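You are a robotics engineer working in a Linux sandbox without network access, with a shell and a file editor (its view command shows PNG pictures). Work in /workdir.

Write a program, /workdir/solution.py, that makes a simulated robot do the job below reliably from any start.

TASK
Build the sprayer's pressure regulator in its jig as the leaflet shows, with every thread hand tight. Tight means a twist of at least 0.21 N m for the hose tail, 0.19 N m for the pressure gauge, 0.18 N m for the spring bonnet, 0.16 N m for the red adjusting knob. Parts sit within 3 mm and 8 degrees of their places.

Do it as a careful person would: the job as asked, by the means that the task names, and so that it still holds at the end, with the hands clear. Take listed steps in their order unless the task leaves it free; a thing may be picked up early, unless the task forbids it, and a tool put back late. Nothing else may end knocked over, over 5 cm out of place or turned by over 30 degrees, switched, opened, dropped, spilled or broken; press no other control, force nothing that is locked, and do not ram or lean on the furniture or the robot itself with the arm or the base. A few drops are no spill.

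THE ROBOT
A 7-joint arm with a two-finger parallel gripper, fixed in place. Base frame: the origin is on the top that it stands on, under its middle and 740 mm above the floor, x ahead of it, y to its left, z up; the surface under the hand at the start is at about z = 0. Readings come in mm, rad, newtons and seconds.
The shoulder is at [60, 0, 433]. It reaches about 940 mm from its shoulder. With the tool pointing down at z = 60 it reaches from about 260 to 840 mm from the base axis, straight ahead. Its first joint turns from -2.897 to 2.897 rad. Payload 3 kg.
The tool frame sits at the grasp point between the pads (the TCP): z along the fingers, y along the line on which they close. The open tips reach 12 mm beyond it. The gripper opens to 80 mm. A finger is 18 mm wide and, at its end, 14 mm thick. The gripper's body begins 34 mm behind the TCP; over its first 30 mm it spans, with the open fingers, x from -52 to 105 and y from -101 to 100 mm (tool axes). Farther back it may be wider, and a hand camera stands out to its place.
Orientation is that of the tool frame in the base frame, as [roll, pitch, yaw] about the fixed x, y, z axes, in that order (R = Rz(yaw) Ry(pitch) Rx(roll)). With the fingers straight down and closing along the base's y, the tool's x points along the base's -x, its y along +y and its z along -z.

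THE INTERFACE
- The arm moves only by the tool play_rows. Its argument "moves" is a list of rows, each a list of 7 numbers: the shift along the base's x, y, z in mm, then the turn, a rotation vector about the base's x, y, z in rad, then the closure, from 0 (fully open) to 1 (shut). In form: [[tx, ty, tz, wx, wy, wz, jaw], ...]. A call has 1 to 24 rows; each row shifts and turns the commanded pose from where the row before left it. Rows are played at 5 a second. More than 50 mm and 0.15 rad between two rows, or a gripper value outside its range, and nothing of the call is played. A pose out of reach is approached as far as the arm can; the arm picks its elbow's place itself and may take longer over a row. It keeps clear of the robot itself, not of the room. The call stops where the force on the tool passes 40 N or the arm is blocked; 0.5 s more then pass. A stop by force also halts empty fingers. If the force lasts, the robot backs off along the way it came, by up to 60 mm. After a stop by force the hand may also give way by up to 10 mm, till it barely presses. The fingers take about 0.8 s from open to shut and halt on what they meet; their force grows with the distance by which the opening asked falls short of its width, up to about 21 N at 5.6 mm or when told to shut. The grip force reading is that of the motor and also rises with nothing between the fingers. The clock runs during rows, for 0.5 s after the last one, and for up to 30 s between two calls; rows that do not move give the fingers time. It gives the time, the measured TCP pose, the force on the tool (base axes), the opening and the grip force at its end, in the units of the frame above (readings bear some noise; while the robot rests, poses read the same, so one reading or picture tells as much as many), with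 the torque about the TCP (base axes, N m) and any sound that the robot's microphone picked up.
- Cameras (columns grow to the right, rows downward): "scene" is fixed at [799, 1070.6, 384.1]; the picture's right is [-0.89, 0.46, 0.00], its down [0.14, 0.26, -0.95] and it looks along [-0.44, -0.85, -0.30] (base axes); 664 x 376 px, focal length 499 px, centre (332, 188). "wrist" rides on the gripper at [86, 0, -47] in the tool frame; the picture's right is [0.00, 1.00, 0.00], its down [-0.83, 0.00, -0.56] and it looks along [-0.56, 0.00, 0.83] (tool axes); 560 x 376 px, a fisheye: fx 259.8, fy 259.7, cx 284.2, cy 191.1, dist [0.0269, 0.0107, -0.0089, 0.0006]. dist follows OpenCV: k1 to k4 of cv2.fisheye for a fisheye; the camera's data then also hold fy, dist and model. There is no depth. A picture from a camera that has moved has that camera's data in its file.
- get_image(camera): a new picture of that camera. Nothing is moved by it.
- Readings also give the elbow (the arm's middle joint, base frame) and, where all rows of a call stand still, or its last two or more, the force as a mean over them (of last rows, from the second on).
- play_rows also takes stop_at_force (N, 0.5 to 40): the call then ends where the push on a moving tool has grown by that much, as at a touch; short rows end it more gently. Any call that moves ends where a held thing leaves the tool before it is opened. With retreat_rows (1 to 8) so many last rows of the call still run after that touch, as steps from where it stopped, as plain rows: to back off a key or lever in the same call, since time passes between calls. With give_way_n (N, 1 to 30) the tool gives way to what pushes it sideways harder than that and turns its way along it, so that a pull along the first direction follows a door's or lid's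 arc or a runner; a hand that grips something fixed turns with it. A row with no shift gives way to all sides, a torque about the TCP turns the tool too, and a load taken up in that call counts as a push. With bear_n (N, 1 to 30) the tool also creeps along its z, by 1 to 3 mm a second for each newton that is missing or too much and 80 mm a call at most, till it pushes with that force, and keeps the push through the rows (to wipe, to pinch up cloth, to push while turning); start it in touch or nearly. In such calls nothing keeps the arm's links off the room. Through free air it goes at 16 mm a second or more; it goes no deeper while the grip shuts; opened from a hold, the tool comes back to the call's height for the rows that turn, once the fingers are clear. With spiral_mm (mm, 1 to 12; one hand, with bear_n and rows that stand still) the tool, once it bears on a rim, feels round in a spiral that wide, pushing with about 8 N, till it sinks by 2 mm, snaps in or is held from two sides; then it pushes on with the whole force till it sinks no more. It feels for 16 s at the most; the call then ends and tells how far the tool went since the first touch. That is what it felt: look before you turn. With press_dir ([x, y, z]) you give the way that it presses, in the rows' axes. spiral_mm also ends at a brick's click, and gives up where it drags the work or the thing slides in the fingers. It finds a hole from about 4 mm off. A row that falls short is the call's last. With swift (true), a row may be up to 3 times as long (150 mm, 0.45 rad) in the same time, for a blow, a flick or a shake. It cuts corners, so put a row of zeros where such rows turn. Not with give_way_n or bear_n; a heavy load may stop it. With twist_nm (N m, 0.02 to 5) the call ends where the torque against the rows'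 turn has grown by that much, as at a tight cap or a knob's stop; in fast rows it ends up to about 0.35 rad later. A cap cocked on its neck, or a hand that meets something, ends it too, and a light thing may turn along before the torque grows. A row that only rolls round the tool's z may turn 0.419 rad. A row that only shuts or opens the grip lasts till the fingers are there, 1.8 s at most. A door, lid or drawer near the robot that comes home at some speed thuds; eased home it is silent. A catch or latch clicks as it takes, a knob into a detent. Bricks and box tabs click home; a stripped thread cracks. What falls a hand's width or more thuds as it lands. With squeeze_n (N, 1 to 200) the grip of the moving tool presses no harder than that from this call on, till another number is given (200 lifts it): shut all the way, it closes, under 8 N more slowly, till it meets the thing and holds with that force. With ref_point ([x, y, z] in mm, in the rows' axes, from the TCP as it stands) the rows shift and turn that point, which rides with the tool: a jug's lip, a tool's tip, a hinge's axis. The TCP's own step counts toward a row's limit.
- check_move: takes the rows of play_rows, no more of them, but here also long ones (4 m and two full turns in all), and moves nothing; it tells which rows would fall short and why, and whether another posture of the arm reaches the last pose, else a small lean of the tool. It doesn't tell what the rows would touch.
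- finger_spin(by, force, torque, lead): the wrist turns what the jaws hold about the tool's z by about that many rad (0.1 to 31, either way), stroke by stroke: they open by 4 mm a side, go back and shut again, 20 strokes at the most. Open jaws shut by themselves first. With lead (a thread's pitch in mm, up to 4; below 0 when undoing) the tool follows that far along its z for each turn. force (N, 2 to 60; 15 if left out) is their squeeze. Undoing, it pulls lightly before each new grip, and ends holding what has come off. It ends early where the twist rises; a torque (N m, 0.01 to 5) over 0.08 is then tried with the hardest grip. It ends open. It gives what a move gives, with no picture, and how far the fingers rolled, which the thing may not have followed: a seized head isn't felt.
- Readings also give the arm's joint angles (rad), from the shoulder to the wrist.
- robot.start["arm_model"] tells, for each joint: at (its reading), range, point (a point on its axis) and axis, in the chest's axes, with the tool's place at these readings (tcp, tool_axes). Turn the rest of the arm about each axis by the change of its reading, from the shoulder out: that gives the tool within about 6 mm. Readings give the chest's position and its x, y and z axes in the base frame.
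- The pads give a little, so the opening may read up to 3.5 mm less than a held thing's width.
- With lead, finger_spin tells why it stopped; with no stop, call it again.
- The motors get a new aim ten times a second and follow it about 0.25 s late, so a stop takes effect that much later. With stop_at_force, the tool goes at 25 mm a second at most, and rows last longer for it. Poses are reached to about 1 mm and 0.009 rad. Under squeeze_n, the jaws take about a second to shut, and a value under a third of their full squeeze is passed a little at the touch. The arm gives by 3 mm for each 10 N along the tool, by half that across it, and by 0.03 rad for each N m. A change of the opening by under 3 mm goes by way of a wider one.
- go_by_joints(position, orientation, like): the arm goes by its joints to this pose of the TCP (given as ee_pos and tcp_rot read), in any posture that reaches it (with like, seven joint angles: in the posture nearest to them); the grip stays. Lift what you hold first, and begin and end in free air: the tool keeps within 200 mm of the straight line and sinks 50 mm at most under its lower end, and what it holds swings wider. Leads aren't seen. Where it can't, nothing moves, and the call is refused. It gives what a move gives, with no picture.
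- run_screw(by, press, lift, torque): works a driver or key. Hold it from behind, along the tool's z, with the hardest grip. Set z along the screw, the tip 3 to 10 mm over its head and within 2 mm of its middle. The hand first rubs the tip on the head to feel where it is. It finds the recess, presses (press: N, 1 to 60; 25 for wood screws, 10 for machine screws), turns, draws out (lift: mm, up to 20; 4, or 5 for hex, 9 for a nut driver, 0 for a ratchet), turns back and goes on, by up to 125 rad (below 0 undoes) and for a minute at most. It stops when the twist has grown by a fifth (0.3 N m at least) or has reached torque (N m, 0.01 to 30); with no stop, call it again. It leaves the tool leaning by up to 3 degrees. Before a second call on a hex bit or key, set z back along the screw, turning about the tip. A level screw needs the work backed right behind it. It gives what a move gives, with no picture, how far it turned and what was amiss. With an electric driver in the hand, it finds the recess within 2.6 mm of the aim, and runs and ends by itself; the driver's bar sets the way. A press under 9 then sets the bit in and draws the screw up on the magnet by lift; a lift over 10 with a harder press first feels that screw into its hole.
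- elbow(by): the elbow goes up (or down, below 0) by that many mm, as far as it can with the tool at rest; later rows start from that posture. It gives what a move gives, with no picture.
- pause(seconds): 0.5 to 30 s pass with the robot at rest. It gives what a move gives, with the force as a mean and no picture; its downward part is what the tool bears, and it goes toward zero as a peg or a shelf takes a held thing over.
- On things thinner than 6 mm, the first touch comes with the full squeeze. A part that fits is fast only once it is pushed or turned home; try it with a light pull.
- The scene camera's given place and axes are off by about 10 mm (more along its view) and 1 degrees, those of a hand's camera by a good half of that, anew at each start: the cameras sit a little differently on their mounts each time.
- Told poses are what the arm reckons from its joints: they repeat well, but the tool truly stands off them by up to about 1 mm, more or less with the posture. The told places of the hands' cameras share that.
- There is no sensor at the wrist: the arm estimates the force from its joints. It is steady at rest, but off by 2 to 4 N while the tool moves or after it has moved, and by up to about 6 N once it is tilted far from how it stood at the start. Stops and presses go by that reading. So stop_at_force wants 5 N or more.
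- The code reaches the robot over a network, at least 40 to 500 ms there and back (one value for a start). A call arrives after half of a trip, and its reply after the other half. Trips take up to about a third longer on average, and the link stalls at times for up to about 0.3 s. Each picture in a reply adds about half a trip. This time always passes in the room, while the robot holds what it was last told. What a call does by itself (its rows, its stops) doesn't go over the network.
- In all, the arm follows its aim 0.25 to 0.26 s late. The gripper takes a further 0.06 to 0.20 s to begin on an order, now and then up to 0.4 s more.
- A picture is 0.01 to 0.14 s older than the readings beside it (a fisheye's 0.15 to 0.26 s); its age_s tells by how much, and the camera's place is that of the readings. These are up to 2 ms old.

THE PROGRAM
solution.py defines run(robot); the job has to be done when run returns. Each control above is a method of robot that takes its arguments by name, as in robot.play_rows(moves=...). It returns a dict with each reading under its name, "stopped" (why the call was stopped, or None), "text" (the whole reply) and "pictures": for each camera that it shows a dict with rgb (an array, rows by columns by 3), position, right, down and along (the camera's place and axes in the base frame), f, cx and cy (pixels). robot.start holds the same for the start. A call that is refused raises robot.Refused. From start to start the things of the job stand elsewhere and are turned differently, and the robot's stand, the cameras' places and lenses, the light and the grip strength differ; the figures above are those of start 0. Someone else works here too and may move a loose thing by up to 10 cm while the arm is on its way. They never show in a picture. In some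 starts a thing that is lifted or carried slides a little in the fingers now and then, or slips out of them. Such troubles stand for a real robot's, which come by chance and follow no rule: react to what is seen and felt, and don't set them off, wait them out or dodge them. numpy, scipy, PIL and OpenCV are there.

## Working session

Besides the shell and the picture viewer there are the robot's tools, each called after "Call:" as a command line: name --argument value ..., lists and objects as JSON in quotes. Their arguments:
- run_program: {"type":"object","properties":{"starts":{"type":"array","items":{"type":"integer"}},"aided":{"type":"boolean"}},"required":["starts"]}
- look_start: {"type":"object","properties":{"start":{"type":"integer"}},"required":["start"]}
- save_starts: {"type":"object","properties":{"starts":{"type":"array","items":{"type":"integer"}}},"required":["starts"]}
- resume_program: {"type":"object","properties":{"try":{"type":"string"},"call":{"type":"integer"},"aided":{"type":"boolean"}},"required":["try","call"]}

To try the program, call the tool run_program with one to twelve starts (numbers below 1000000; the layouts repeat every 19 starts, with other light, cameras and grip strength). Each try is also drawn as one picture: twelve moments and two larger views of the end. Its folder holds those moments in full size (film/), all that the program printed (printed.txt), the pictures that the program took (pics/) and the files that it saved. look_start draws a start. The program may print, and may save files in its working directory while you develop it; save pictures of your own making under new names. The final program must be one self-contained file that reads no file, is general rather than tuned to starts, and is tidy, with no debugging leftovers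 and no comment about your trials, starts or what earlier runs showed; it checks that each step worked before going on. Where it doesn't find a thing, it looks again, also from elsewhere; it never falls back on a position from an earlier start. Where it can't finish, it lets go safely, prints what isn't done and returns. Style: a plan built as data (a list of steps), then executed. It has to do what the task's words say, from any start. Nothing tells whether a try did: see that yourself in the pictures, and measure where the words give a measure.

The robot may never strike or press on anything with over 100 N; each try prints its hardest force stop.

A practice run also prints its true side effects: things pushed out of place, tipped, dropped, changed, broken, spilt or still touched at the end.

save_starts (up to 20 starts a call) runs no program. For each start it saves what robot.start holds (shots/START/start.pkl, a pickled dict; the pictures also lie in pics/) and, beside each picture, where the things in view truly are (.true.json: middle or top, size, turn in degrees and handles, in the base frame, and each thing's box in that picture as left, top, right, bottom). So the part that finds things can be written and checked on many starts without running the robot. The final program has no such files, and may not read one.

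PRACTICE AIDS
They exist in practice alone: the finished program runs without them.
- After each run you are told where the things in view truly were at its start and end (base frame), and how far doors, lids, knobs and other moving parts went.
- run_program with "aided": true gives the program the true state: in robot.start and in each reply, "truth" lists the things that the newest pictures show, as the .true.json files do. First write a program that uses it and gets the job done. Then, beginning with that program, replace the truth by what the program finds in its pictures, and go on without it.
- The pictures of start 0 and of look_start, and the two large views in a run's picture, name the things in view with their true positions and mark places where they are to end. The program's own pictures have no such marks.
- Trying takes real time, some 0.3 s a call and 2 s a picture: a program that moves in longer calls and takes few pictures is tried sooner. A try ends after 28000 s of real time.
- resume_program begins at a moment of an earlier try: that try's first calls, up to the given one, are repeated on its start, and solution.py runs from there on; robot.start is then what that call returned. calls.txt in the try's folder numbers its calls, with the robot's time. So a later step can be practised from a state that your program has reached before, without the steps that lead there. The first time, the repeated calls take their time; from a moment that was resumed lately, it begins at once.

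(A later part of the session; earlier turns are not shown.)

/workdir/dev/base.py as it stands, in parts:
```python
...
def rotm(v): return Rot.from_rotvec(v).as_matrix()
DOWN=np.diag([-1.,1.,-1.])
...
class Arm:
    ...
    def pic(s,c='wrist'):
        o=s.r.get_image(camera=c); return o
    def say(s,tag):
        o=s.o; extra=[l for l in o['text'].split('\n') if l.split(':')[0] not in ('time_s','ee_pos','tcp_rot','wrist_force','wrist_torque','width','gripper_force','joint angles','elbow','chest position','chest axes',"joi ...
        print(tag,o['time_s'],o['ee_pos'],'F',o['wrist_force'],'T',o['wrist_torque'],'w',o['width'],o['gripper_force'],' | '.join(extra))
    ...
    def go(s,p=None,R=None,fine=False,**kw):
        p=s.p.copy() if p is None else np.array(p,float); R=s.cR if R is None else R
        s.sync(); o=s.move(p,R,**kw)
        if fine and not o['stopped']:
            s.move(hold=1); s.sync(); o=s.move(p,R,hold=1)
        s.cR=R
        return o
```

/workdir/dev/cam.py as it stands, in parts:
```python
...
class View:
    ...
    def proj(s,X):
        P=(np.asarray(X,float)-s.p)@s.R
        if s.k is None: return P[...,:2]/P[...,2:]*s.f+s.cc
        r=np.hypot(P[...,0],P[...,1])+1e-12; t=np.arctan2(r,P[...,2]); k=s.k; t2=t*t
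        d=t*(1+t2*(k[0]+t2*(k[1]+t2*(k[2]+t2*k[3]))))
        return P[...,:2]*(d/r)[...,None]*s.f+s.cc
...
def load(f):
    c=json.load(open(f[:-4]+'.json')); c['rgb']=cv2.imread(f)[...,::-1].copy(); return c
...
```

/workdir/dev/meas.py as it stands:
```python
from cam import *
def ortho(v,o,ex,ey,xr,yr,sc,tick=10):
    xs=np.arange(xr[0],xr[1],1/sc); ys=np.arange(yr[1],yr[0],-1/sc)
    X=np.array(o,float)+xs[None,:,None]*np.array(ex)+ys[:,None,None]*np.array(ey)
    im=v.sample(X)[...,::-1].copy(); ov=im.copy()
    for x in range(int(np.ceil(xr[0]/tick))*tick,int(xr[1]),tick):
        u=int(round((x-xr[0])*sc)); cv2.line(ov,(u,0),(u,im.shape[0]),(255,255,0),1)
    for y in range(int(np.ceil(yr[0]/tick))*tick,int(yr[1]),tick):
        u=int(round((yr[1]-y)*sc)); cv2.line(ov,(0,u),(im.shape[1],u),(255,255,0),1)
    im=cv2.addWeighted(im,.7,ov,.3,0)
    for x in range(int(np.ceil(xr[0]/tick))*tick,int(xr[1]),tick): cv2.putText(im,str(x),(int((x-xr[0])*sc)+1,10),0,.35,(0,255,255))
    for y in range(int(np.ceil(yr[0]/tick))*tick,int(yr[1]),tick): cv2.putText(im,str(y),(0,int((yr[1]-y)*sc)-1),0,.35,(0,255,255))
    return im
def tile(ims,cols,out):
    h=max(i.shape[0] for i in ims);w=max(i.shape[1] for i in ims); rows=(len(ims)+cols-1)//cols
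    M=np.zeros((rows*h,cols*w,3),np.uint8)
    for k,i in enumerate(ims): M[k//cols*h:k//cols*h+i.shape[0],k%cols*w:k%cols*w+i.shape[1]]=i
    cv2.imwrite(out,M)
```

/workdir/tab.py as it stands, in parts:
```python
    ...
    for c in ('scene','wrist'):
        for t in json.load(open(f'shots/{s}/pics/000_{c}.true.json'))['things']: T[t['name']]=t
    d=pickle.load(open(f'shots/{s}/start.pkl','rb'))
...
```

Call:
run_program --starts '[5]' --aided true

```text
start 5: the program ran to its end; ended at 767 s after 222 calls; force stops 1, the hardest at 40 N; side effects: none; picture: runs/006_start5/film.png
truly, at the start (base frame, mm): steel seat ring middle [646.0, 152.0, 20.0], turned -4.0 degrees; white valve poppet middle [521.0, 100.0, 29.0], turned 44.0 degrees; blue valve spring middle [421.0, 19.0, 15.0], turned -117.0 degrees; spring button middle [499.0, 296.0, 22.0], turned -173.0 degrees; green outlet strainer middle [267.0, 203.0, 26.0], turned 9.0 degrees; hose tail middle [282.0, 307.0, 38.0], turned 143.0 degrees; pressure gauge middle [763.0, 81.0, 34.0], turned -36.0 degrees; spring bonnet middle [610.0, 313.0, 47.0], turned 156.0 degrees; red adjusting knob middle [535.0, 6.0, 19.0], turned -27.0 degrees; regulator body middle [500.0, 181.0, 39.0], turned 0.0 degrees; regulator board middle [500.0, 180.0, 16.0], turned 0.0 degrees; regulator leaflet middle [479.0, 457.0, 133.0], turned -2.0 degrees
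truly, at the end (base frame, mm): hose tail middle [438.0, 170.0, 72.0], turned 128.0 degrees; pressure gauge middle [562.0, 170.0, 63.0], turned 62.0 degrees; spring bonnet middle [500.0, 170.0, 85.0], turned 158.0 degrees; red adjusting knob middle [500.0, 170.0, 124.0], turned 62.0 degrees; regulator body middle [500.0, 181.0, 39.0], turned 0.0 degrees; regulator board middle [500.0, 180.0, 16.0], turned 0.0 degrees; regulator leaflet middle [479.0, 457.0, 133.0], turned -2.0 degrees
strokes: 4 | stopped: the twist at the wrist rose to the torque asked for
    [([500.0, 170.0, 85.0], 161.0, 0, [52.0, 118.0])]
    [([500.0, 170.0, 85.0], 161.0, 0, [52.0, 118.0])]
    [([535.0, 6.0, 19.0], -27.0, 0, [0.0, 37.0])]
    [([535.0, 6.0, 19.0], -27.0, 0, [0.0, 37.0])]
at red adjusting knob 589.5 [535.1, 5.6, 30.0] F [0.5, -0.6, -1.8] T [0.04, 0.11, -0.03] w 80.2 0.1 stops so far: 1, the hardest at 40 N
shut 592.5 [535.4, 6.0, 29.9] F [0.1, 0.0, -1.6] T [0.01, -0.01, 0.04] w 34.6 19.8 mean force: [0.38, -0.25, -1.34] | stops so far: 1, the hardest at 40 N
    [([501.0, 170.0, 157.0], 64.0, 0, [138.0, 175.0])]
over 600.4 [500.3, 170.5, 151.9] F [0.4, -0.5, -0.9] T [0.01, -0.04, 0.11] w 34.6 19.1 stops so far: 1, the hardest at 40 N
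down 602.1 [500.5, 170.6, 146.1] F [-0.5, -0.5, 1.4] T [0.01, 0.01, 0.06] w 34.6 20.1 stops so far: 1, the hardest at 40 N | stopped in row 5: the force on the tool changed by as much as was asked; the commanded pose now lies on the row's line, as far along as the tool got
rest 603.3 [500.4, 170.5, 145.9] F [-0.2, -0.6, 1.0] T [0.03, -0.02, 0.1] w 34.6 20.1 mean force: [-0.4, -0.5, 1.03] | stops so far: 1, the hardest at 40 N
    [([501.0, 170.0, 135.0], 63.0, 0, [116.0, 154.0])]
spiral 610.2 [500.6, 172.4, 143.8] F [-1.3, -2.3, -0.6] T [-0.02, -0.09, -0.02] w 34.6 20.4 mean force: [-0.17, -1.47, 6.74] | the tool went since the first touch: [0.1, 1.7, -2.0] | stops so far: 1, the hardest at 40 N | stopped in row 8: it sank and bears again, or is held from two sides; the commanded pose is now the measured one
    [([501.0, 172.0, 133.0], 64.0, 1, [114.0, 152.0])]
spin 674.9 [500.1, 170.6, 139.3] F [1.5, -1.0, -0.9] T [0.07, 0.13, 0.11] w 52.4 0.1 mean force: [1.3, -0.7, -0.81] | stops so far: 1, the hardest at 40 N | fingers rolled: 19.373 | strokes: 7
    [([500.0, 170.0, 128.0], 33.0, 0, [109.0, 147.0])]
spin 736.2 [499.7, 170.6, 134.0] F [-1.0, -0.1, -0.8] T [-0.18, 0.1, -0.02] w 52.4 0.0 mean force: [-0.76, -0.19, -0.67] | stops so far: 1, the hardest at 40 N | fingers rolled: 15.708 | strokes: 6
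    [([500.0, 170.0, 124.0], -147.0, 0, [105.0, 143.0])]
spin 761.0 [499.9, 169.8, 133.5] F [-0.1, -0.2, -0.9] T [0.05, 0.07, -0.01] w 52.4 0.1 mean force: [-0.06, 0.07, -0.81] | stops so far: 1, the hardest at 40 N | fingers rolled: 2.356 | strokes: 3 | stopped: the twist at the wrist rose to the torque asked for
    [([500.0, 170.0, 124.0], 62.0, 0, [105.0, 142.0])]
    [([500.0, 170.0, 124.0], 62.0, 0, [105.0, 142.0])]
```

```bash
cd /workdir; cat $(ls -d runs/* | tail -1)/printed.txt | sed 's/\.0\b//g; s/, /,/g'
```

```text
    [([763,81,34],-36,0,[14,54])]
    [([763,81,34],-36,0,[14,54])]
at pressure gauge 7 [763.8,81.1,45.5] F [1,-1.2,-1.1] T [0.16,0.15,0.03] w 80.2 0 
shut 9.8 [763.9,81,45.5] F [0.9,-1.2,-1.1] T [0.12,0.17,0.11] w 40.7 20 mean force: [0.94,-1.19,-1.12]
    [([562,169,118],54,0,[98,138])]
over 17.5 [562.6,170.7,87.4] F [-1.1,-0.6,-1.9] T [0.08,-0.14,-0.04] w 40.7 20.1 
down 19.1 [562.6,170.7,80.1] F [-0.1,-0.5,1.3] T [0.01,0.03,-0.03] w 40.7 19.8 stopped in row 5: the force on the tool changed by as much as was asked; the commanded pose now lies on the row's line,as far along as the tool got
rest 20.3 [562.6,170.7,80.1] F [0.2,-0.3,1.2] T [0,0.06,-0.04] w 40.7 20.2 mean force: [0.18,-0.36,1.16]
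    [([562,170,68],54,0,[48,88])]
spiral 37.6 [562.1,170.7,78.8] F [-5.7,-2.1,12.3] T [-0.09,0.18,-0.18] w 40.7 19.9 mean force: [0.54,-0.33,7] | the tool went since the first touch: [-0.4,0.2,-1.3]
    [([562,170,68],57,0,[48,88])]
spin 102.4 [561.4,168.9,75.4] F [1,-1.5,-0.4] T [0.15,0.17,-0.06] w 61.6 0.1 mean force: [0.94,-1.16,-0.95] | fingers rolled: 19.373 | strokes: 7
    [([562,169,64],27,0,[44,84])]
spin 138.3 [562,170,73.8] F [1.2,-1.3,-1.1] T [0.14,0.14,0.04] w 61.6 0 mean force: [1.08,-1.15,-1.21] | fingers rolled: 5.445 | strokes: 4 | stopped: the twist at the wrist rose to the torque asked for
    [([562,170,63],62,0,[43,83])]
    [([562,170,63],62,0,[43,83])]
    [([267,203,26],9,0,[14,37])]
    [([267,203,26],9,0,[14,37])]
at green outlet strainer 152.2 [266.5,202.6,39.6] F [0.7,-0.3,-1] T [0.01,0.24,0.04] w 79.8 0.1 
shut 155.1 [266.8,202.8,40.6] F [0.4,-0.3,0] T [0.11,0.06,-0.02] w 16.7 19.6 mean force: [0.27,-0.35,0.03]
    [([439,170,116],99,1,[104,128])]
over 162.8 [437.8,170.3,87.7] F [0.3,-0.8,0.5] T [0.07,0.08,0.08] w 16.7 20.2 
down 165.6 [437.8,169.9,70.5] F [1.1,-0.4,-0.5] T [0.04,0.24,0.05] w 16.7 20.2 stopped in row 11: the force on the tool changed by as much as was asked; the commanded pose now lies on the row's line,as far along as the tool got
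rest 166.8 [437.9,169.9,70.5] F [1.4,-0.9,-0.1] T [0.03,0.24,0.12] w 16.7 20 mean force: [1.46,-0.91,-0.06]
    [([438,170,56],100,1,[44,67])]
    [([438,170,54],101,0,[42,65])]
    [([282,307,38],143,0,[14,62])]
    [([282,307,38],143,0,[14,62])]
at hose tail 176.7 [282.1,307.1,31.7] F [0,0,1] T [-0.08,0.07,-0.05] w 80.2 0.1 
shut 179.6 [282.2,307.1,31.6] F [0.2,0.1,0.6] T [-0.14,0.05,-0.03] w 30.8 20 mean force: [0.21,-0.05,0.74]
    [([438,170,136],143,0,[112,160])]
over 186.1 [438,170,88.1] F [0.3,-1.3,-0.8] T [0.05,0.03,0.04] w 30.8 20.7 
down 188.8 [438,170.4,71.1] F [0.5,-0.7,2.4] T [0.11,0.05,0.2] w 30.8 20.6 stopped in row 10: the force on the tool changed by as much as was asked; the commanded pose now lies on the row's line,as far along as the tool got
rest 190 [438,170.4,71.1] F [1,-0.7,1.9] T [0.12,0.06,0.22] w 30.8 20.2 mean force: [0.9,-0.78,1.92]
    [([438,170,77],143,0,[53,101])]
spiral 196.3 [438.4,170.1,70.7] F [-1.4,-1.4,0.8] T [0.08,0.05,-0.02] w 30.8 20 mean force: [-0.8,-0.53,7.65] | the tool went since the first touch: [0.5,-0.4,-0.4] | stopped in row 8: it sank and bears again,or is held from two sides; the commanded pose is now the measured one
    [([438,169,77],143,0,[53,101])]
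spin 260.1 [438.2,170,64.4] F [0.2,-1,0.4] T [0.02,0.13,0.07] w 47.5 0.1 mean force: [0.35,-0.77,0.01] | fingers rolled: 19.548 | strokes: 7
    [([438,170,72],131,0,[48,96])]
spin 335.6 [438.3,170.8,64.5] F [1.4,-1.1,-0.1] T [0.07,0.12,-0.05] w 47.1 0.1 mean force: [1.38,-1,0.04] | fingers rolled: 6.842 | strokes: 9 | stopped: the twist at the wrist rose to the torque asked for
    [([439,170,72],128,0,[48,96])]
    [([439,170,72],128,0,[48,96])]
    [([646,152,20],-4,0,[14,26])]
    [([646,152,20],-4,0,[14,26])]
at steel seat ring 350.3 [645.8,152.3,33.1] F [-1.3,0.2,7] T [0.11,0.84,0] w 80.2 0.1 
shut 353.4 [646,152.2,33.3] F [-2.7,-0.7,9.2] T [0.06,0.72,-0.01] w 19 19.9 mean force: [-2.34,-0.56,9.06]
    [([501,170,117],85,1,[110,123])]
over 361.2 [500.1,169.5,84.9] F [0.4,-0.7,-0.2] T [-0.05,0.11,-0.06] w 19 19.9 
down 363.1 [500.9,169.8,76.1] F [0.3,-0.8,0.3] T [-0.07,0.09,-0.04] w 19 20 stopped in row 7: the force on the tool changed by as much as was asked; the commanded pose now lies on the row's line,as far along as the tool got
rest 364.3 [500,170.5,76.2] F [0.8,-0.6,-0.5] T [0.01,0.08,0.02] w 19 19.9 mean force: [0.77,-0.63,-0.15]
    [([500,170,63],86,1,[57,69])]
    [([500,170,50],86,0,[44,56])]
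    [([521,100,29],44,0,[14,44])]
    [([521,100,29],44,0,[14,44])]
at white valve poppet 373.6 [521,100.6,51.7] F [0,-1.1,0.9] T [0.09,0.08,0.07] w 80.2 0 stops so far: 1,the hardest at 40 N | stopped in row 3: the force on the tool passed its limit at 40 N (the readings are from after the stop); the commanded pose is now the measured one
shut 377.1 [521,100.8,51.8] F [0.8,-0.7,-0.8] T [-0.04,0.1,0.06] w 8.4 20.1 mean force: [0.76,-0.65,-0.81] | stops so far: 1,the hardest at 40 N
    [([501,169,107],133,3,[91,123])]
over 384.6 [500.6,169.6,100.1] F [0.1,-1.1,-0.4] T [0.18,-0.04,0.04] w 8.4 20.2 stops so far: 1,the hardest at 40 N
down 387 [500.5,170,86.7] F [1.2,-1.1,-0.3] T [0.07,0.12,0.16] w 8.4 20 stops so far: 1,the hardest at 40 N | stopped in row 9: the force on the tool changed by as much as was asked; the commanded pose now lies on the row's line,as far along as the tool got
rest 388.2 [500.5,170,86.7] F [0.9,-1.2,-0.6] T [0.09,0.14,0.17] w 8.4 20.4 mean force: [0.99,-1.09,-0.51] | stops so far: 1,the hardest at 40 N
    [([501,170,64],134,0,[49,79])]
    [([501,170,64],134,0,[49,79])]
    [([421,19,15],-117,0,[0,30])]
    [([421,19,15],-117,0,[0,30])]
at blue valve spring 399.6 [421.4,18.6,26.9] F [0.9,-0.4,-0.3] T [-0.06,0.21,0.01] w 79.8 0 stops so far: 1,the hardest at 40 N
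shut 402.6 [421.3,18.3,27] F [0.6,-0.6,-0.5] T [0.12,0.2,0.01] w 17.5 19.8 mean force: [0.58,-0.49,-0.5] | stops so far: 1,the hardest at 40 N
    [([500,170,118],-27,1,[103,133])]
over 410.3 [500.5,170.3,107.8] F [-0.5,-0.7,-2.5] T [0.05,-0.03,0.02] w 17.5 20.2 stops so far: 1,the hardest at 40 N
down 412.8 [500.9,171,91.9] F [1,-0.2,0.8] T [-0.05,0.21,0.06] w 17.5 19.8 stops so far: 1,the hardest at 40 N | stopped in row 10: the force on the tool changed by as much as was asked; the commanded pose now lies on the row's line,as far along as the tool got
rest 414 [500.9,171,91.9] F [1.1,-0.2,0.6] T [-0.03,0.19,0.03] w 17.5 20.2 mean force: [0.96,-0.17,0.75] | stops so far: 1,the hardest at 40 N
    [([501,170,80],-27,0,[65,95])]
    [([501,170,80],-27,0,[65,95])]
    [([499,296,22],-173,0,[14,30])]
    [([499,296,22],-173,0,[14,30])]
at spring button 423.3 [498.8,295.9,29.6] F [-0.6,-0.2,-0.4] T [-0.16,-0.07,0.15] w 79.8 0 stops so far: 1,the hardest at 40 N
shut 426.2 [498.6,295.8,29.5] F [-0.4,0,-0.5] T [-0.07,-0.01,0.09] w 17.9 20.4 mean force: [-0.47,0.02,-0.69] | stops so far: 1,the hardest at 40 N
    [([500,170,123],-174,1,[114,131])]
over 432.3 [500,169.4,114] F [-0.6,0.6,-0.2] T [-0.16,-0.06,-0.18] w 17.9 20.1 stops so far: 1,the hardest at 40 N
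down 434 [500.2,169.4,107.1] F [-0.2,0.4,1.2] T [-0.09,-0.02,-0.03] w 17.9 20.4 stops so far: 1,the hardest at 40 N | stopped in row 5: the force on the tool changed by as much as was asked; the commanded pose now lies on the row's line,as far along as the tool got
rest 435.2 [500.2,169.4,107.1] F [-0.3,0.1,1.2] T [-0.02,0.02,-0.04] w 17.9 19.9 mean force: [-0.2,0.28,1.17] | stops so far: 1,the hardest at 40 N
    [([500,170,100],-173,1,[91,108])]
    [([500,169,96],-172,0,[88,104])]
    [([612,313,47],157,0,[14,80])]
    [([612,313,47],157,0,[14,80])]
at spring bonnet 444.5 [609.8,312.6,65.2] F [0.8,0.5,-1] T [0,0.19,0.06] w 79.8 0.1 stops so far: 1,the hardest at 40 N
shut 447.4 [609.8,312.8,65.2] F [1.2,-0.8,-1] T [-0.04,0,-0.07] w 28.5 19.6 mean force: [1.07,-0.66,-1.03] | stops so far: 1,the hardest at 40 N
    [([501,170,158],158,0,[125,191])]
over 453.7 [500.2,169.2,159.7] F [0.5,-0.2,-1] T [0.01,0.12,-0.02] w 28.5 20.3 stops so far: 1,the hardest at 40 N
down 459.1 [500.1,169.5,112] F [-0.2,0.1,-0.6] T [-0.1,0.02,0.08] w 28.5 19.5 stops so far: 1,the hardest at 40 N
rest 460.3 [500,169.5,112.1] F [-0.4,0.3,-0.7] T [-0.12,0.06,0.02] w 28.5 19.9 mean force: [-0.37,0.29,-0.68] | stops so far: 1,the hardest at 40 N
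    [([500,170,94],157,0,[61,127])]
spiral 477.7 [500.7,171.4,109.2] F [-4.6,-2.6,4.7] T [0.2,0.11,-0.15] w 27.7 20.3 mean force: [0.34,-0.61,6.51] | the tool went since the first touch: [0.5,1.6,-0.2] | stops so far: 1,the hardest at 40 N
    [([501,171,91],161,1,[58,125])]
spin 539.3 [499.7,169.4,104.9] F [0,0.4,-1.1] T [-0.07,0.09,-0.01] w 44.1 0.1 mean force: [0.3,0.4,-1.6] | stops so far: 1,the hardest at 40 N | fingers rolled: 19.373 | strokes: 7
    [([500,169,87],131,0,[54,120])]
spin 575.2 [500,169.8,103.5] F [-0.8,-0.1,-1.2] T [-0.12,0.04,-0.01] w 43.3 0.1 mean force: [-0.47,-0.06,-1.08] | stops so far: 1,the hardest at 40 N | fingers rolled: 5.69 | strokes: 4 | stopped: the twist at the wrist rose to the torque asked for
    [([500,170,85],161,0,[52,118])]
    [([500,170,85],161,0,[52,118])]
    [([535,6,19],-27,0,[0,37])]
    [([535,6,19],-27,0,[0,37])]
at red adjusting knob 589.5 [535.1,5.6,30] F [0.5,-0.6,-1.8] T [0.04,0.11,-0.03] w 80.2 0.1 stops so far: 1,the hardest at 40 N
shut 592.5 [535.4,6,29.9] F [0.1,0,-1.6] T [0.01,-0.01,0.04] w 34.6 19.8 mean force: [0.38,-0.25,-1.34] | stops so far: 1,the hardest at 40 N
    [([501,170,157],64,0,[138,175])]
over 600.4 [500.3,170.5,151.9] F [0.4,-0.5,-0.9] T [0.01,-0.04,0.11] w 34.6 19.1 stops so far: 1,the hardest at 40 N
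down 602.1 [500.5,170.6,146.1] F [-0.5,-0.5,1.4] T [0.01,0.01,0.06] w 34.6 20.1 stops so far: 1,the hardest at 40 N | stopped in row 5: the force on the tool changed by as much as was asked; the commanded pose now lies on the row's line,as far along as the tool got
rest 603.3 [500.4,170.5,145.9] F [-0.2,-0.6,1] T [0.03,-0.02,0.1] w 34.6 20.1 mean force: [-0.4,-0.5,1.03] | stops so far: 1,the hardest at 40 N
    [([501,170,135],63,0,[116,154])]
spiral 610.2 [500.6,172.4,143.8] F [-1.3,-2.3,-0.6] T [-0.02,-0.09,-0.02] w 34.6 20.4 mean force: [-0.17,-1.47,6.74] | the tool went since the first touch: [0.1,1.7,-2] | stops so far: 1,the hardest at 40 N | stopped in row 8: it sank and bears again,or is held from two sides; the commanded pose is now the measured one
    [([501,172,133],64,1,[114,152])]
spin 674.9 [500.1,170.6,139.3] F [1.5,-1,-0.9] T [0.07,0.13,0.11] w 52.4 0.1 mean force: [1.3,-0.7,-0.81] | stops so far: 1,the hardest at 40 N | fingers rolled: 19.373 | strokes: 7
    [([500,170,128],33,0,[109,147])]
spin 736.2 [499.7,170.6,134] F [-1,-0.1,-0.8] T [-0.18,0.1,-0.02] w 52.4 0 mean force: [-0.76,-0.19,-0.67] | stops so far: 1,the hardest at 40 N | fingers rolled: 15.708 | strokes: 6
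    [([500,170,124],-147,0,[105,143])]
spin 761 [499.9,169.8,133.5] F [-0.1,-0.2,-0.9] T [0.05,0.07,-0.01] w 52.4 0.1 mean force: [-0.06,0.07,-0.81] | stops so far: 1,the hardest at 40 N | fingers rolled: 2.356 | strokes: 3 | stopped: the twist at the wrist rose to the torque asked for
    [([500,170,124],62,0,[105,142])]
    [([500,170,124],62,0,[105,142])]
```

```bash
cd /workdir/dev; cat > m2.py <<'E'
from meas import *
off=np.r_[1.873,4.641,-6.59,np.radians([.2,-.007,-.251])]
S=pickle.load(open('../runs/006_start5/e.pkl','rb'))
names=list(dict.fromkeys(s['tag'] for s in S)); ims=[]
for k in (0,1,2,-1):
  for n in names:
    s=[s for s in S if s['tag']==n][k]; v=View(s['pic'],off)
    c=v.proj(s['p']+[0,0,-(55 if k in(0,-1) else 12)]).astype(int); im=v.rgb[c[1]-75:c[1]+75,c[0]-65:c[0]+65][::-1,::-1,::-1]
    ims.append(cv2.resize(im,None,fx=1.7,fy=1.7,interpolation=cv2.INTER_CUBIC))
tile(ims,9,'../m0.png')
E
python3 m2.py
```

```text
(no output)
```

View /workdir/m0.png

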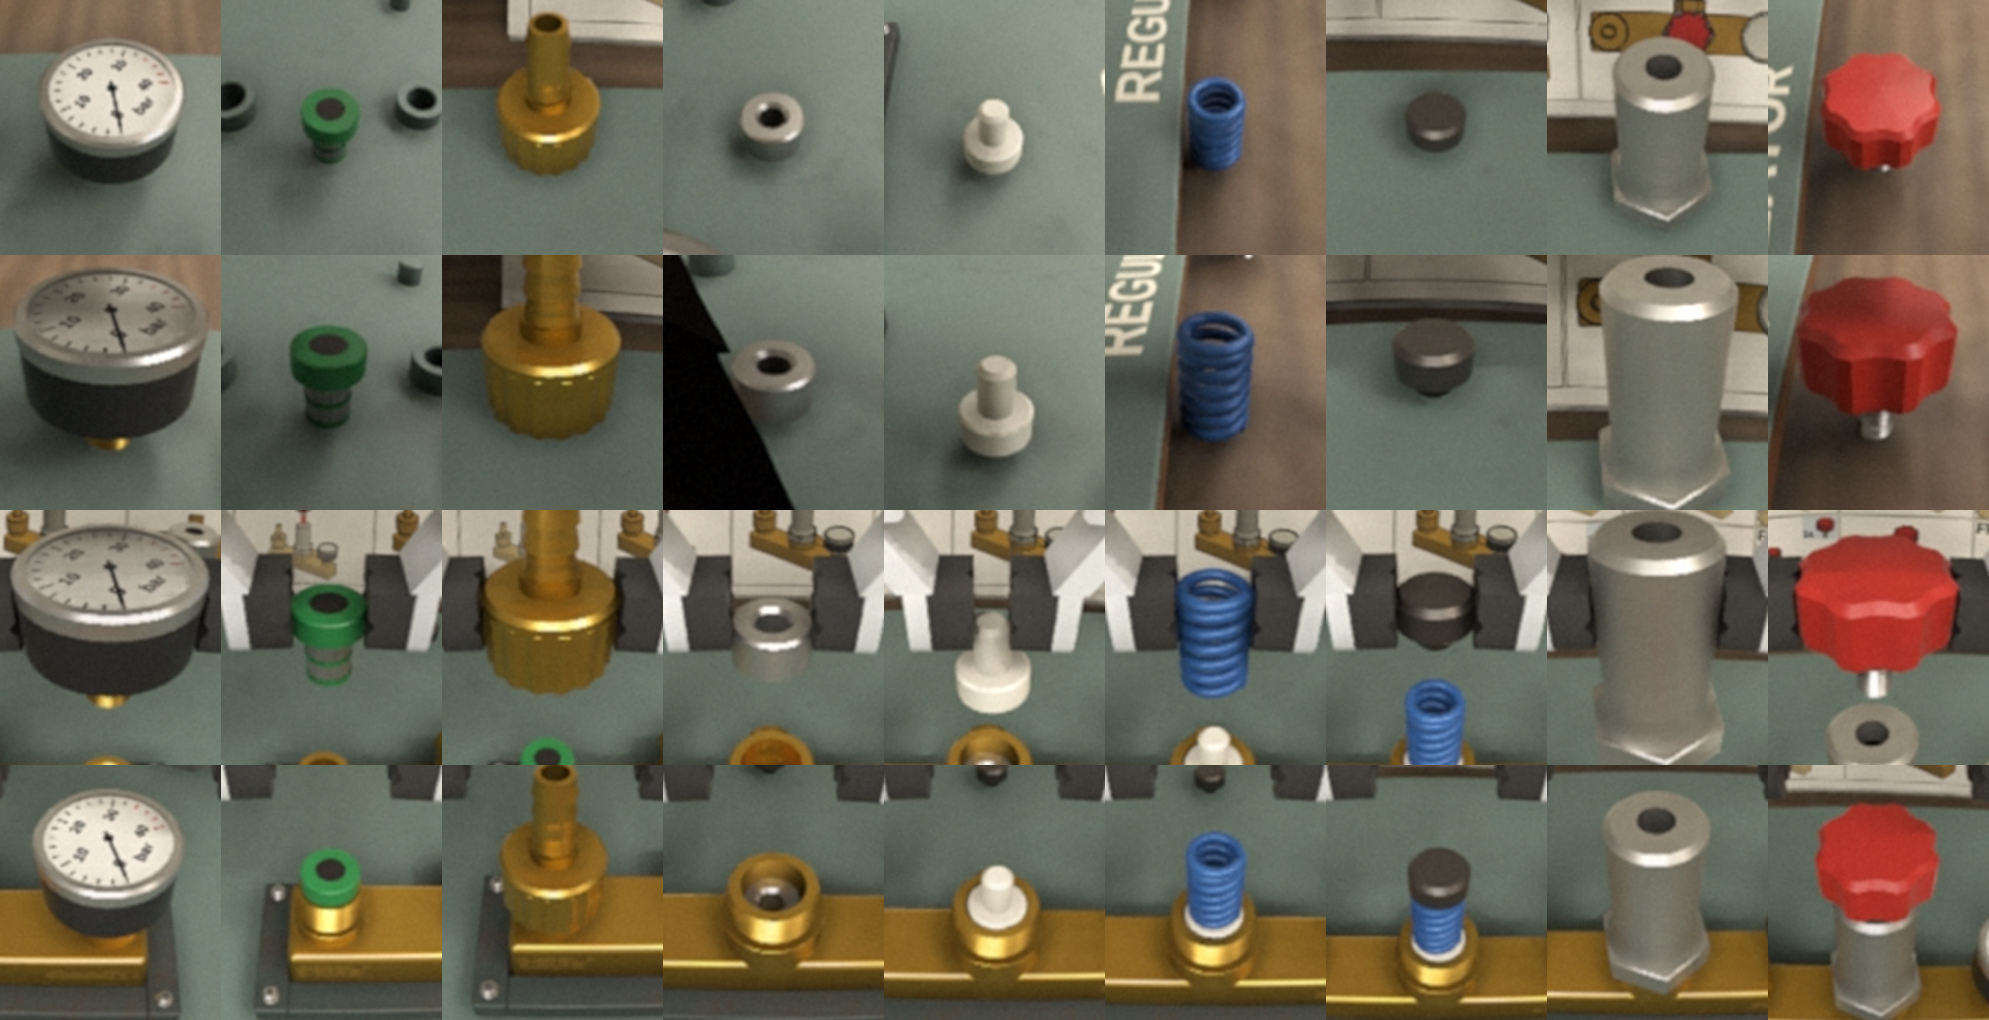

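```bash
cd /workdir; python3 - <<'E'
import json,pickle
L=[]
for s in range(19):
    T={}
    for c in ('scene','wrist'):
        for t in json.load(open(f'shots/{s}/pics/000_{c}.true.json'))['things']: T[t['name']]=t
    L.append(T)
pickle.dump(L,open('dev/layouts.pkl','wb'))
open('dev/lay.py','w').write('LAY='+repr([{n:(t['centre'],t['yaw']) for n,t in T.items()} for T in L])+'\n')
E
cat > dev/e4.py <<'E'
def run(robot):
    a=Arm(robot); S=[]
    tr=robot.start['truth']
    k=max(range(19),key=lambda k:sum(t['name'] in LAY[k] and np.linalg.norm(np.subtract(LAY[k][t['name']][0],t['centre']))<5 for t in tr)); T=LAY[k]
    S.append(dict(tag='start',p=a.p,R=a.R,w=80,pic=robot.start['pictures']['wrist'],scene=robot.start['pictures']['scene'],truth=tr,layout=k))
    def snap(tag):
        o=a.pic(); S.append(dict(tag=tag,p=a.p,R=a.R,w=a.o['width'],q=a.o['joint angles'],pic=o['pictures']['wrist'],truth=o['truth']))
    c,yaw=T['regulator board']; c=np.array([c[0],c[1],0]); yaw=np.radians(yaw); B=rotm([0,0,yaw])
    out=np.sign(B[:,0]@c); cur=[0.]
    def goto(p,d,tilt=0):
        az=np.arctan2(p[1],p[0]-60); y=az+.78+(yaw+d-az-.78+np.pi)%(2*np.pi)-np.pi; y=np.clip(y,az-1.9,az+3.3)
        n=int(abs(y-cur[0])/2.5)+1; p0=a.p.copy()
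        for i in range(1,n+1): a.go(p0+(p-p0)*i/n,rotm([0,0,cur[0]+(y-cur[0])*i/n])@rotm([0,tilt*i/n,0])@DOWN,hold=2*(i==n),step=48)
        cur[0]=y
        if np.linalg.norm(a.p-p)>3: a.say('short')
    o=0 if out>0 else np.pi; h=np.pi/2
    for x,y,z,d,t in [(-170,-40,200,h,0),(0,-40,200,h,.3),(200,-40,200,h,0),(180,-20,200,o,0),(200,0,200,-h,0),(0,0,200,-h,.3),(-170,0,200,-h,0),(-130,-20,200,o,.35),(0,-10,110,-h,0),(0,-10,110,o,0),(0,-10,110,h,0)]:
        goto(c+B@[x*out,y,z],d,t); snap('survey')
    P=[(n,B.T@(np.array(t[0])-c)) for n,t in T.items() if not n.startswith('regul')]
    for i,(n,l) in enumerate(sorted(P,key=lambda x:x[1][0])):
        p=c+B@[l[0],min(l[1],105),100]; r=np.hypot(*p[:2]); p[:2]*=np.clip(r,330,800)/r
        goto(p,o+(.5,-.5,0)[i//3]); snap(n)
    pickle.dump(S,open('e.pkl','wb'))
E
cat dev/base.py dev/lay.py dev/e4.py > solution.py
```

```text
(no output)
```

Call:
run_program --starts '[20,29,32,35,36,19]' --aided true

```text
start 20: the program ran to its end; ended at 55 s after 40 calls; force stops 0; side effects: none; picture: runs/007_start20/film.png
truly, at the start (base frame, mm): steel seat ring middle [30.0, 404.0, 20.0], turned -116.0 degrees; white valve poppet middle [295.0, 233.0, 15.0], turned -113.0 degrees; blue valve spring middle [203.0, 579.0, 29.0], turned -32.0 degrees; spring button middle [213.0, 516.0, 22.0], turned -151.0 degrees; green outlet strainer middle [325.0, 382.0, 26.0], turned -114.0 degrees; hose tail middle [214.0, 109.0, 13.0], turned -122.0 degrees; pressure gauge middle [171.0, 324.0, 34.0], turned -151.0 degrees; spring bonnet middle [259.0, 625.0, 47.0], turned -68.0 degrees; red adjusting knob middle [430.0, 651.0, 33.0], turned -165.0 degrees; regulator leaflet middle [60.0, 632.0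, 133.0], turned 43.0 degrees
truly, at the end (base frame, mm): steel seat ring middle [30.0, 404.0, 20.0], turned -116.0 degrees; white valve poppet middle [295.0, 233.0, 15.0], turned -113.0 degrees; blue valve spring middle [203.0, 579.0, 29.0], turned -32.0 degrees; spring button middle [213.0, 516.0, 22.0], turned -151.0 degrees; green outlet strainer middle [325.0, 382.0, 26.0], turned -114.0 degrees; hose tail middle [214.0, 109.0, 13.0], turned -122.0 degrees; pressure gauge middle [171.0, 324.0, 34.0], turned -151.0 degrees; spring bonnet middle [259.0, 625.0, 47.0], turned -68.0 degrees; red adjusting knob middle [430.0, 651.0, 33.0], turned -165.0 degrees; regulator body middle [261.0, 446.0, 39.0], turned 45.0 degrees; regulator board middle [262.0, 446.0, 16.0], turned 45.0 degrees; regulator leaflet middle [60.0, 632.0, 133.0], turned 43.0 degrees
short 51.2 [288.8, 422.1, 98.8] F [0.5, -1.0, -1.5] T [0.12, -0.02, -0.04] w 80.0 0.1 out of reach, approached as far as the arm can: row 2 (row 2: joint 5, 6 at its end (1 is at the shoulder); short by 33.0 mm and 0.017 rad)
short 52.3 [283.0, 432.4, 98.4] F [-0.3, 0.4, -1.3] T [-0.05, -0.07, -0.06] w 80.0 0.0 out of reach, approached as far as the arm can: row 1 (row 1: joint 5, 6 at its end (1 is at the shoulder); short by 26.0 mm and 0.087 rad)
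short 53.5 [281.3, 441.2, 97.4] F [-0.4, 1.2, -0.8] T [-0.15, -0.11, 0.02] w 80.0 0.0 out of reach, approached as far as the arm can: row 1 (row 1: joint 5, 6 at its end (1 is at the shoulder); short by 35.0 mm and 0.087 rad)
short 54.8 [284.1, 444.2, 96.4] F [-0.8, -0.4, 0.1] T [0.03, -0.15, -0.02] w 80.0 0.1 out of reach, approached as far as the arm can: row 1 (row 1: joint 5, 6 at its end (1 is at the shoulder); short by 39.0 mm and 0.07 rad)

start 29: the program ran to its end; ended at 69 s after 43 calls; force stops 0; side effects: none; picture: runs/007_start29/film.png
truly, at the start (base frame, mm): steel seat ring middle [307.0, 171.0, 20.0], turned -103.0 degrees; white valve poppet middle [392.0, 134.0, 29.0], turned -171.0 degrees; blue valve spring middle [274.0, 388.0, 29.0], turned -91.0 degrees; spring button middle [283.0, 218.0, 22.0], turned -82.0 degrees; green outlet strainer middle [358.0, 399.0, 26.0], turned 140.0 degrees; hose tail middle [301.0, 454.0, 24.0], turned -180.0 degrees; pressure gauge middle [643.0, 182.0, 34.0], turned -166.0 degrees; spring bonnet middle [613.0, 410.0, 47.0], turned -10.0 degrees; red adjusting knob middle [513.0, 207.0, 33.0], turned -14.0 degrees; regulator body middle [400.0, 281.0, 39.0], turned 0.0 degrees; regulator board middle [400.0, 280.0, 16.0], turned 0.0 degrees
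truly, at the end (base frame, mm): steel seat ring middle [307.0, 171.0, 20.0], turned -103.0 degrees; white valve poppet middle [392.0, 134.0, 29.0], turned -171.0 degrees; blue valve spring middle [274.0, 388.0, 29.0], turned -91.0 degrees; spring button middle [283.0, 218.0, 22.0], turned -82.0 degrees; green outlet strainer middle [358.0, 399.0, 26.0], turned 140.0 degrees; hose tail middle [301.0, 454.0, 24.0], turned -180.0 degrees; pressure gauge middle [643.0, 182.0, 34.0], turned -166.0 degrees; spring bonnet middle [613.0, 410.0, 47.0], turned -10.0 degrees; red adjusting knob middle [513.0, 207.0, 33.0], turned -14.0 degrees; regulator body middle [400.0, 281.0, 39.0], turned 0.0 degrees; regulator board middle [400.0, 280.0, 16.0], turned 0.0 degrees; regulator leaflet middle [400.0, 560.0, 133.0], turned 0.0 degrees

start 32: the program ran to its end; ended at 64 s after 43 calls; force stops 0; side effects: none; picture: runs/007_start32/film.png
truly, at the start (base frame, mm): steel seat ring middle [352.0, 437.0, 10.0], turned 0.0 degrees; white valve poppet middle [394.0, 446.0, 9.0], turned 1.0 degrees; blue valve spring middle [420.0, 110.0, 15.0], turned 19.0 degrees; spring button middle [457.0, 421.0, 22.0], turned -88.0 degrees; green outlet strainer middle [426.0, 161.0, 26.0], turned 123.0 degrees; hose tail middle [551.0, 411.0, 38.0], turned 178.0 degrees; pressure gauge middle [272.0, 340.0, 34.0], turned -142.0 degrees; spring bonnet middle [735.0, 200.0, 47.0], turned 165.0 degrees; red adjusting knob middle [493.0, 377.0, 33.0], turned 13.0 degrees; regulator body middle [450.0, 281.0, 39.0], turned 0.0 degrees; regulator board middle [450.0, 280.0, 16.0], turned 0.0 degrees
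truly, at the end (base frame, mm): blue valve spring middle [420.0, 110.0, 15.0], turned 19.0 degrees; green outlet strainer middle [426.0, 161.0, 26.0], turned 123.0 degrees; spring bonnet middle [735.0, 200.0, 47.0], turned 165.0 degrees; regulator board middle [450.0, 280.0, 16.0], turned 0.0 degrees

start 35: the program ran to its end; ended at 61 s after 40 calls; force stops 0; side effects: none; picture: runs/007_start35/film.png
truly, at the start (base frame, mm): steel seat ring middle [759.0, 374.0, 20.0], turned 146.0 degrees; white valve poppet middle [368.0, 305.0, 29.0], turned -92.0 degrees; blue valve spring middle [552.0, 161.0, 29.0], turned -28.0 degrees; spring button middle [730.0, 413.0, 22.0], turned -142.0 degrees; green outlet strainer middle [612.0, 409.0, 26.0], turned -131.0 degrees; hose tail middle [665.0, 481.0, 38.0], turned 55.0 degrees; pressure gauge middle [184.0, 336.0, 20.0], turned 71.0 degrees; spring bonnet middle [414.0, 373.0, 47.0], turned 101.0 degrees; red adjusting knob middle [464.0, 447.0, 33.0], turned 100.0 degrees; regulator leaflet middle [695.0, 115.0, 133.0], turned -134.0 degrees
truly, at the end (base frame, mm): white valve poppet middle [368.0, 305.0, 29.0], turned -92.0 degrees; blue valve spring middle [477.0, 185.0, 29.0], turned -24.0 degrees; pressure gauge middle [184.0, 336.0, 20.0], turned 71.0 degrees; spring bonnet middle [414.0, 373.0, 47.0], turned 101.0 degrees; red adjusting knob middle [464.0, 447.0, 33.0], turned 100.0 degrees; regulator body middle [482.0, 296.0, 39.0], turned -135.0 degrees; regulator board middle [481.0, 297.0, 16.0], turned -135.0 degrees

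start 36: the program ran to its end; ended at 56 s after 40 calls; force stops 0; side effects: none; picture: runs/007_start36/film.png
truly, at the start (base frame, mm): steel seat ring middle [384.0, 292.0, 10.0], turned 32.0 degrees; white valve poppet middle [507.0, 310.0, 29.0], turned -109.0 degrees; blue valve spring middle [528.0, 119.0, 29.0], turned 172.0 degrees; spring button middle [625.0, 525.0, 8.0], turned -127.0 degrees; green outlet strainer middle [746.0, 402.0, 26.0], turned 97.0 degrees; hose tail middle [601.0, 68.0, 38.0], turned 87.0 degrees; pressure gauge middle [461.0, 143.0, 34.0], turned 74.0 degrees; spring bonnet middle [402.0, 201.0, 47.0], turned 5.0 degrees; red adjusting knob middle [293.0, 71.0, 33.0], turned -56.0 degrees; regulator body middle [552.0, 225.0, 39.0], turned -135.0 degrees; regulator board middle [552.0, 226.0, 16.0], turned -135.0 degrees
truly, at the end (base frame, mm): steel seat ring middle [384.0, 292.0, 10.0], turned 32.0 degrees; white valve poppet middle [507.0, 310.0, 29.0], turned -109.0 degrees; blue valve spring middle [528.0, 119.0, 29.0], turned 172.0 degrees; spring button middle [625.0, 525.0, 8.0], turned -127.0 degrees; green outlet strainer middle [746.0, 402.0, 26.0], turned 97.0 degrees; hose tail middle [601.0, 68.0, 38.0], turned 87.0 degrees; pressure gauge middle [461.0, 143.0, 34.0], turned 74.0 degrees; spring bonnet middle [402.0, 201.0, 47.0], turned 5.0 degrees; red adjusting knob middle [293.0, 71.0, 33.0], turned -56.0 degrees; regulator body middle [552.0, 225.0, 39.0], turned -135.0 degrees; regulator board middle [552.0, 226.0, 16.0], turned -135.0 degrees; regulator leaflet middle [759.0, 34.0, 133.0], turned -135.0 degrees

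start 19: the program ran to its end; ended at 68 s after 40 calls; force stops 0; side effects: none; picture: runs/007_start19/film.png
truly, at the start (base frame, mm): steel seat ring middle [461.0, 445.0, 20.0], turned -22.0 degrees; white valve poppet middle [379.0, 423.0, 15.0], turned -39.0 degrees; blue valve spring middle [618.0, 390.0, 29.0], turned 143.0 degrees; spring button middle [578.0, 274.0, 22.0], turned 167.0 degrees; green outlet strainer middle [632.0, 562.0, 26.0], turned 161.0 degrees; hose tail middle [502.0, 571.0, 24.0], turned 30.0 degrees; pressure gauge middle [384.0, 193.0, 34.0], turned -126.0 degrees; spring bonnet middle [377.0, 105.0, 47.0], turned 101.0 degrees; red adjusting knob middle [495.0, 168.0, 33.0], turned -32.0 degrees; regulator body middle [482.0, 296.0, 39.0], turned -135.0 degrees; regulator board middle [481.0, 297.0, 16.0], turned -135.0 degrees
truly, at the end (base frame, mm): steel seat ring middle [461.0, 445.0, 20.0], turned -22.0 degrees; white valve poppet middle [379.0, 423.0, 15.0], turned -39.0 degrees; blue valve spring middle [618.0, 390.0, 29.0], turned 143.0 degrees; spring button middle [578.0, 274.0, 22.0], turned 167.0 degrees; green outlet strainer middle [632.0, 562.0, 26.0], turned 161.0 degrees; hose tail middle [502.0, 571.0, 24.0], turned 30.0 degrees; pressure gauge middle [384.0, 193.0, 34.0], turned -126.0 degrees; spring bonnet middle [377.0, 105.0, 47.0], turned 101.0 degrees; red adjusting knob middle [495.0, 168.0, 33.0], turned -32.0 degrees; regulator body middle [482.0, 296.0, 39.0], turned -135.0 degrees; regulator board middle [481.0, 297.0, 16.0], turned -135.0 degrees; regulator leaflet middle [683.0, 122.0, 133.0], turned -136.0 degrees
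```

```bash
cd /workdir; ls -l --time-style=full-iso runs/*/e.pkl
```

```text
-rw-r--r-- 1 agent agent 36782589 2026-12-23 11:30:47.480710071 +0000 runs/006_start5/e.pkl
-rw-r--r-- 1 agent agent 14067069 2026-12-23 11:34:35.244720960 +0000 runs/007_start19/e.pkl
-rw-r--r-- 1 agent agent 14066728 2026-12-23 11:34:26.968720564 +0000 runs/007_start20/e.pkl
-rw-r--r-- 1 agent agent 14067218 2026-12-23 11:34:42.736721318 +0000 runs/007_start29/e.pkl
-rw-r--r-- 1 agent agent 14067069 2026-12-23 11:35:07.512722503 +0000 runs/007_start32/e.pkl
-rw-r--r-- 1 agent agent 14066877 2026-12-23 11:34:24.852720463 +0000 runs/007_start35/e.pkl
-rw-r--r-- 1 agent agent 14067069 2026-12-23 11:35:02.280722252 +0000 runs/007_start36/e.pkl
```

```bash
cd /workdir/dev; df -h /workdir | tail -1; cat > m3.py <<'E'
from meas import *
S=pickle.load(open('../runs/007_start20/e.pkl','rb'))
for s in S[1:]: print(s['tag'][:10],s['p'],s['q'])
ims=[]
for st,ks in ((20,(1,7,8)),(32,(1,6,8)),(36,(3,4,5))):
    S=pickle.load(open(f'../runs/007_start{st}/e.pkl','rb')); ims+=[S[k]['pic']['rgb'][...,::-1] for k in ks]
tile(ims,3,'../m0.png')
E
python3 m3.py
```

```text
/dev/vda        252G  1.7G   80G   2% /
survey [170.7 297.1 200.1] [1.723, -0.122, -0.585, 2.978, -0.244, 0.272, -0.979]
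survey [290.3 417.7 200.7] [1.738, 0.319, -0.59, 2.402, -0.188, 0.593, -1.028]
survey [431.7 558.5 199.7] [1.244, 0.691, -0.293, 1.716, 0.265, 0.771, -1.536]
survey [403.3 560.8 199.9] [1.541, 0.735, -0.581, 1.765, 0.541, 0.803, -0.089]
survey [402.5 586.9 200.3] [1.705, 0.906, -0.806, 1.635, 0.775, 0.948, 1.398]
survey [262.5 445.4 199.2] [1.922, 0.377, -0.78, 2.398, 1.063, 0.632, 1.018]
survey [141.4 325.6 199.9] [2.171, -0.093, -0.918, 2.92, -0.25, 0.288, 2.068]
survey [185.2 340.8 200.6] [2.201, 0.18, -0.99, 2.609, 0.403, 0.803, 0.077]
survey [268.8 439.1 110.2] [2.077, 0.775, -0.81, 2.29, 1.155, 0.583, 1.121]
survey [268.7 438.8 110. ] [1.878, 0.654, -0.621, 2.314, 0.953, 0.452, -0.326]
survey [268.7 438.9 110. ] [1.576, 0.553, -0.351, 2.358, 0.62, 0.312, -1.676]
hose tail [293.9 149.8 100.3] [1.011, 0.401, -0.112, 2.752, 1.738, 0.045, -2.119]
steel seat [ 50.8 383.  100.8] [1.101, 0.737, 0.672, 2.255, 2.103, -0.503, -1.815]
pressure g [171.4 324.   99.6] [0.833, 0.627, 0.6, 2.426, 2.028, -0.382, -2.002]
white valv [294.8 233.3 100.6] [0.525, 0.567, 0.438, 2.428, 2.234, -0.297, -1.649]
green outl [324.5 382.1 100.2] [0.742, 0.824, 0.332, 1.824, 2.684, -0.572, -2.063]
spring but [288.8 422.1  98.8] [0.939, 0.841, 0.208, 1.749, 2.85, -0.574, -2.1]
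blue valve [283.  432.4  98.4] [0.944, 0.852, 0.227, 1.728, 2.833, -0.579, -2.112]
spring bon [281.3 441.2  97.4] [0.955, 0.864, 0.232, 1.707, 2.817, -0.579, -2.114]
red adjust [284.1 444.2  96.4] [0.946, 0.871, 0.241, 1.696, 2.812, -0.578, -2.124]
```

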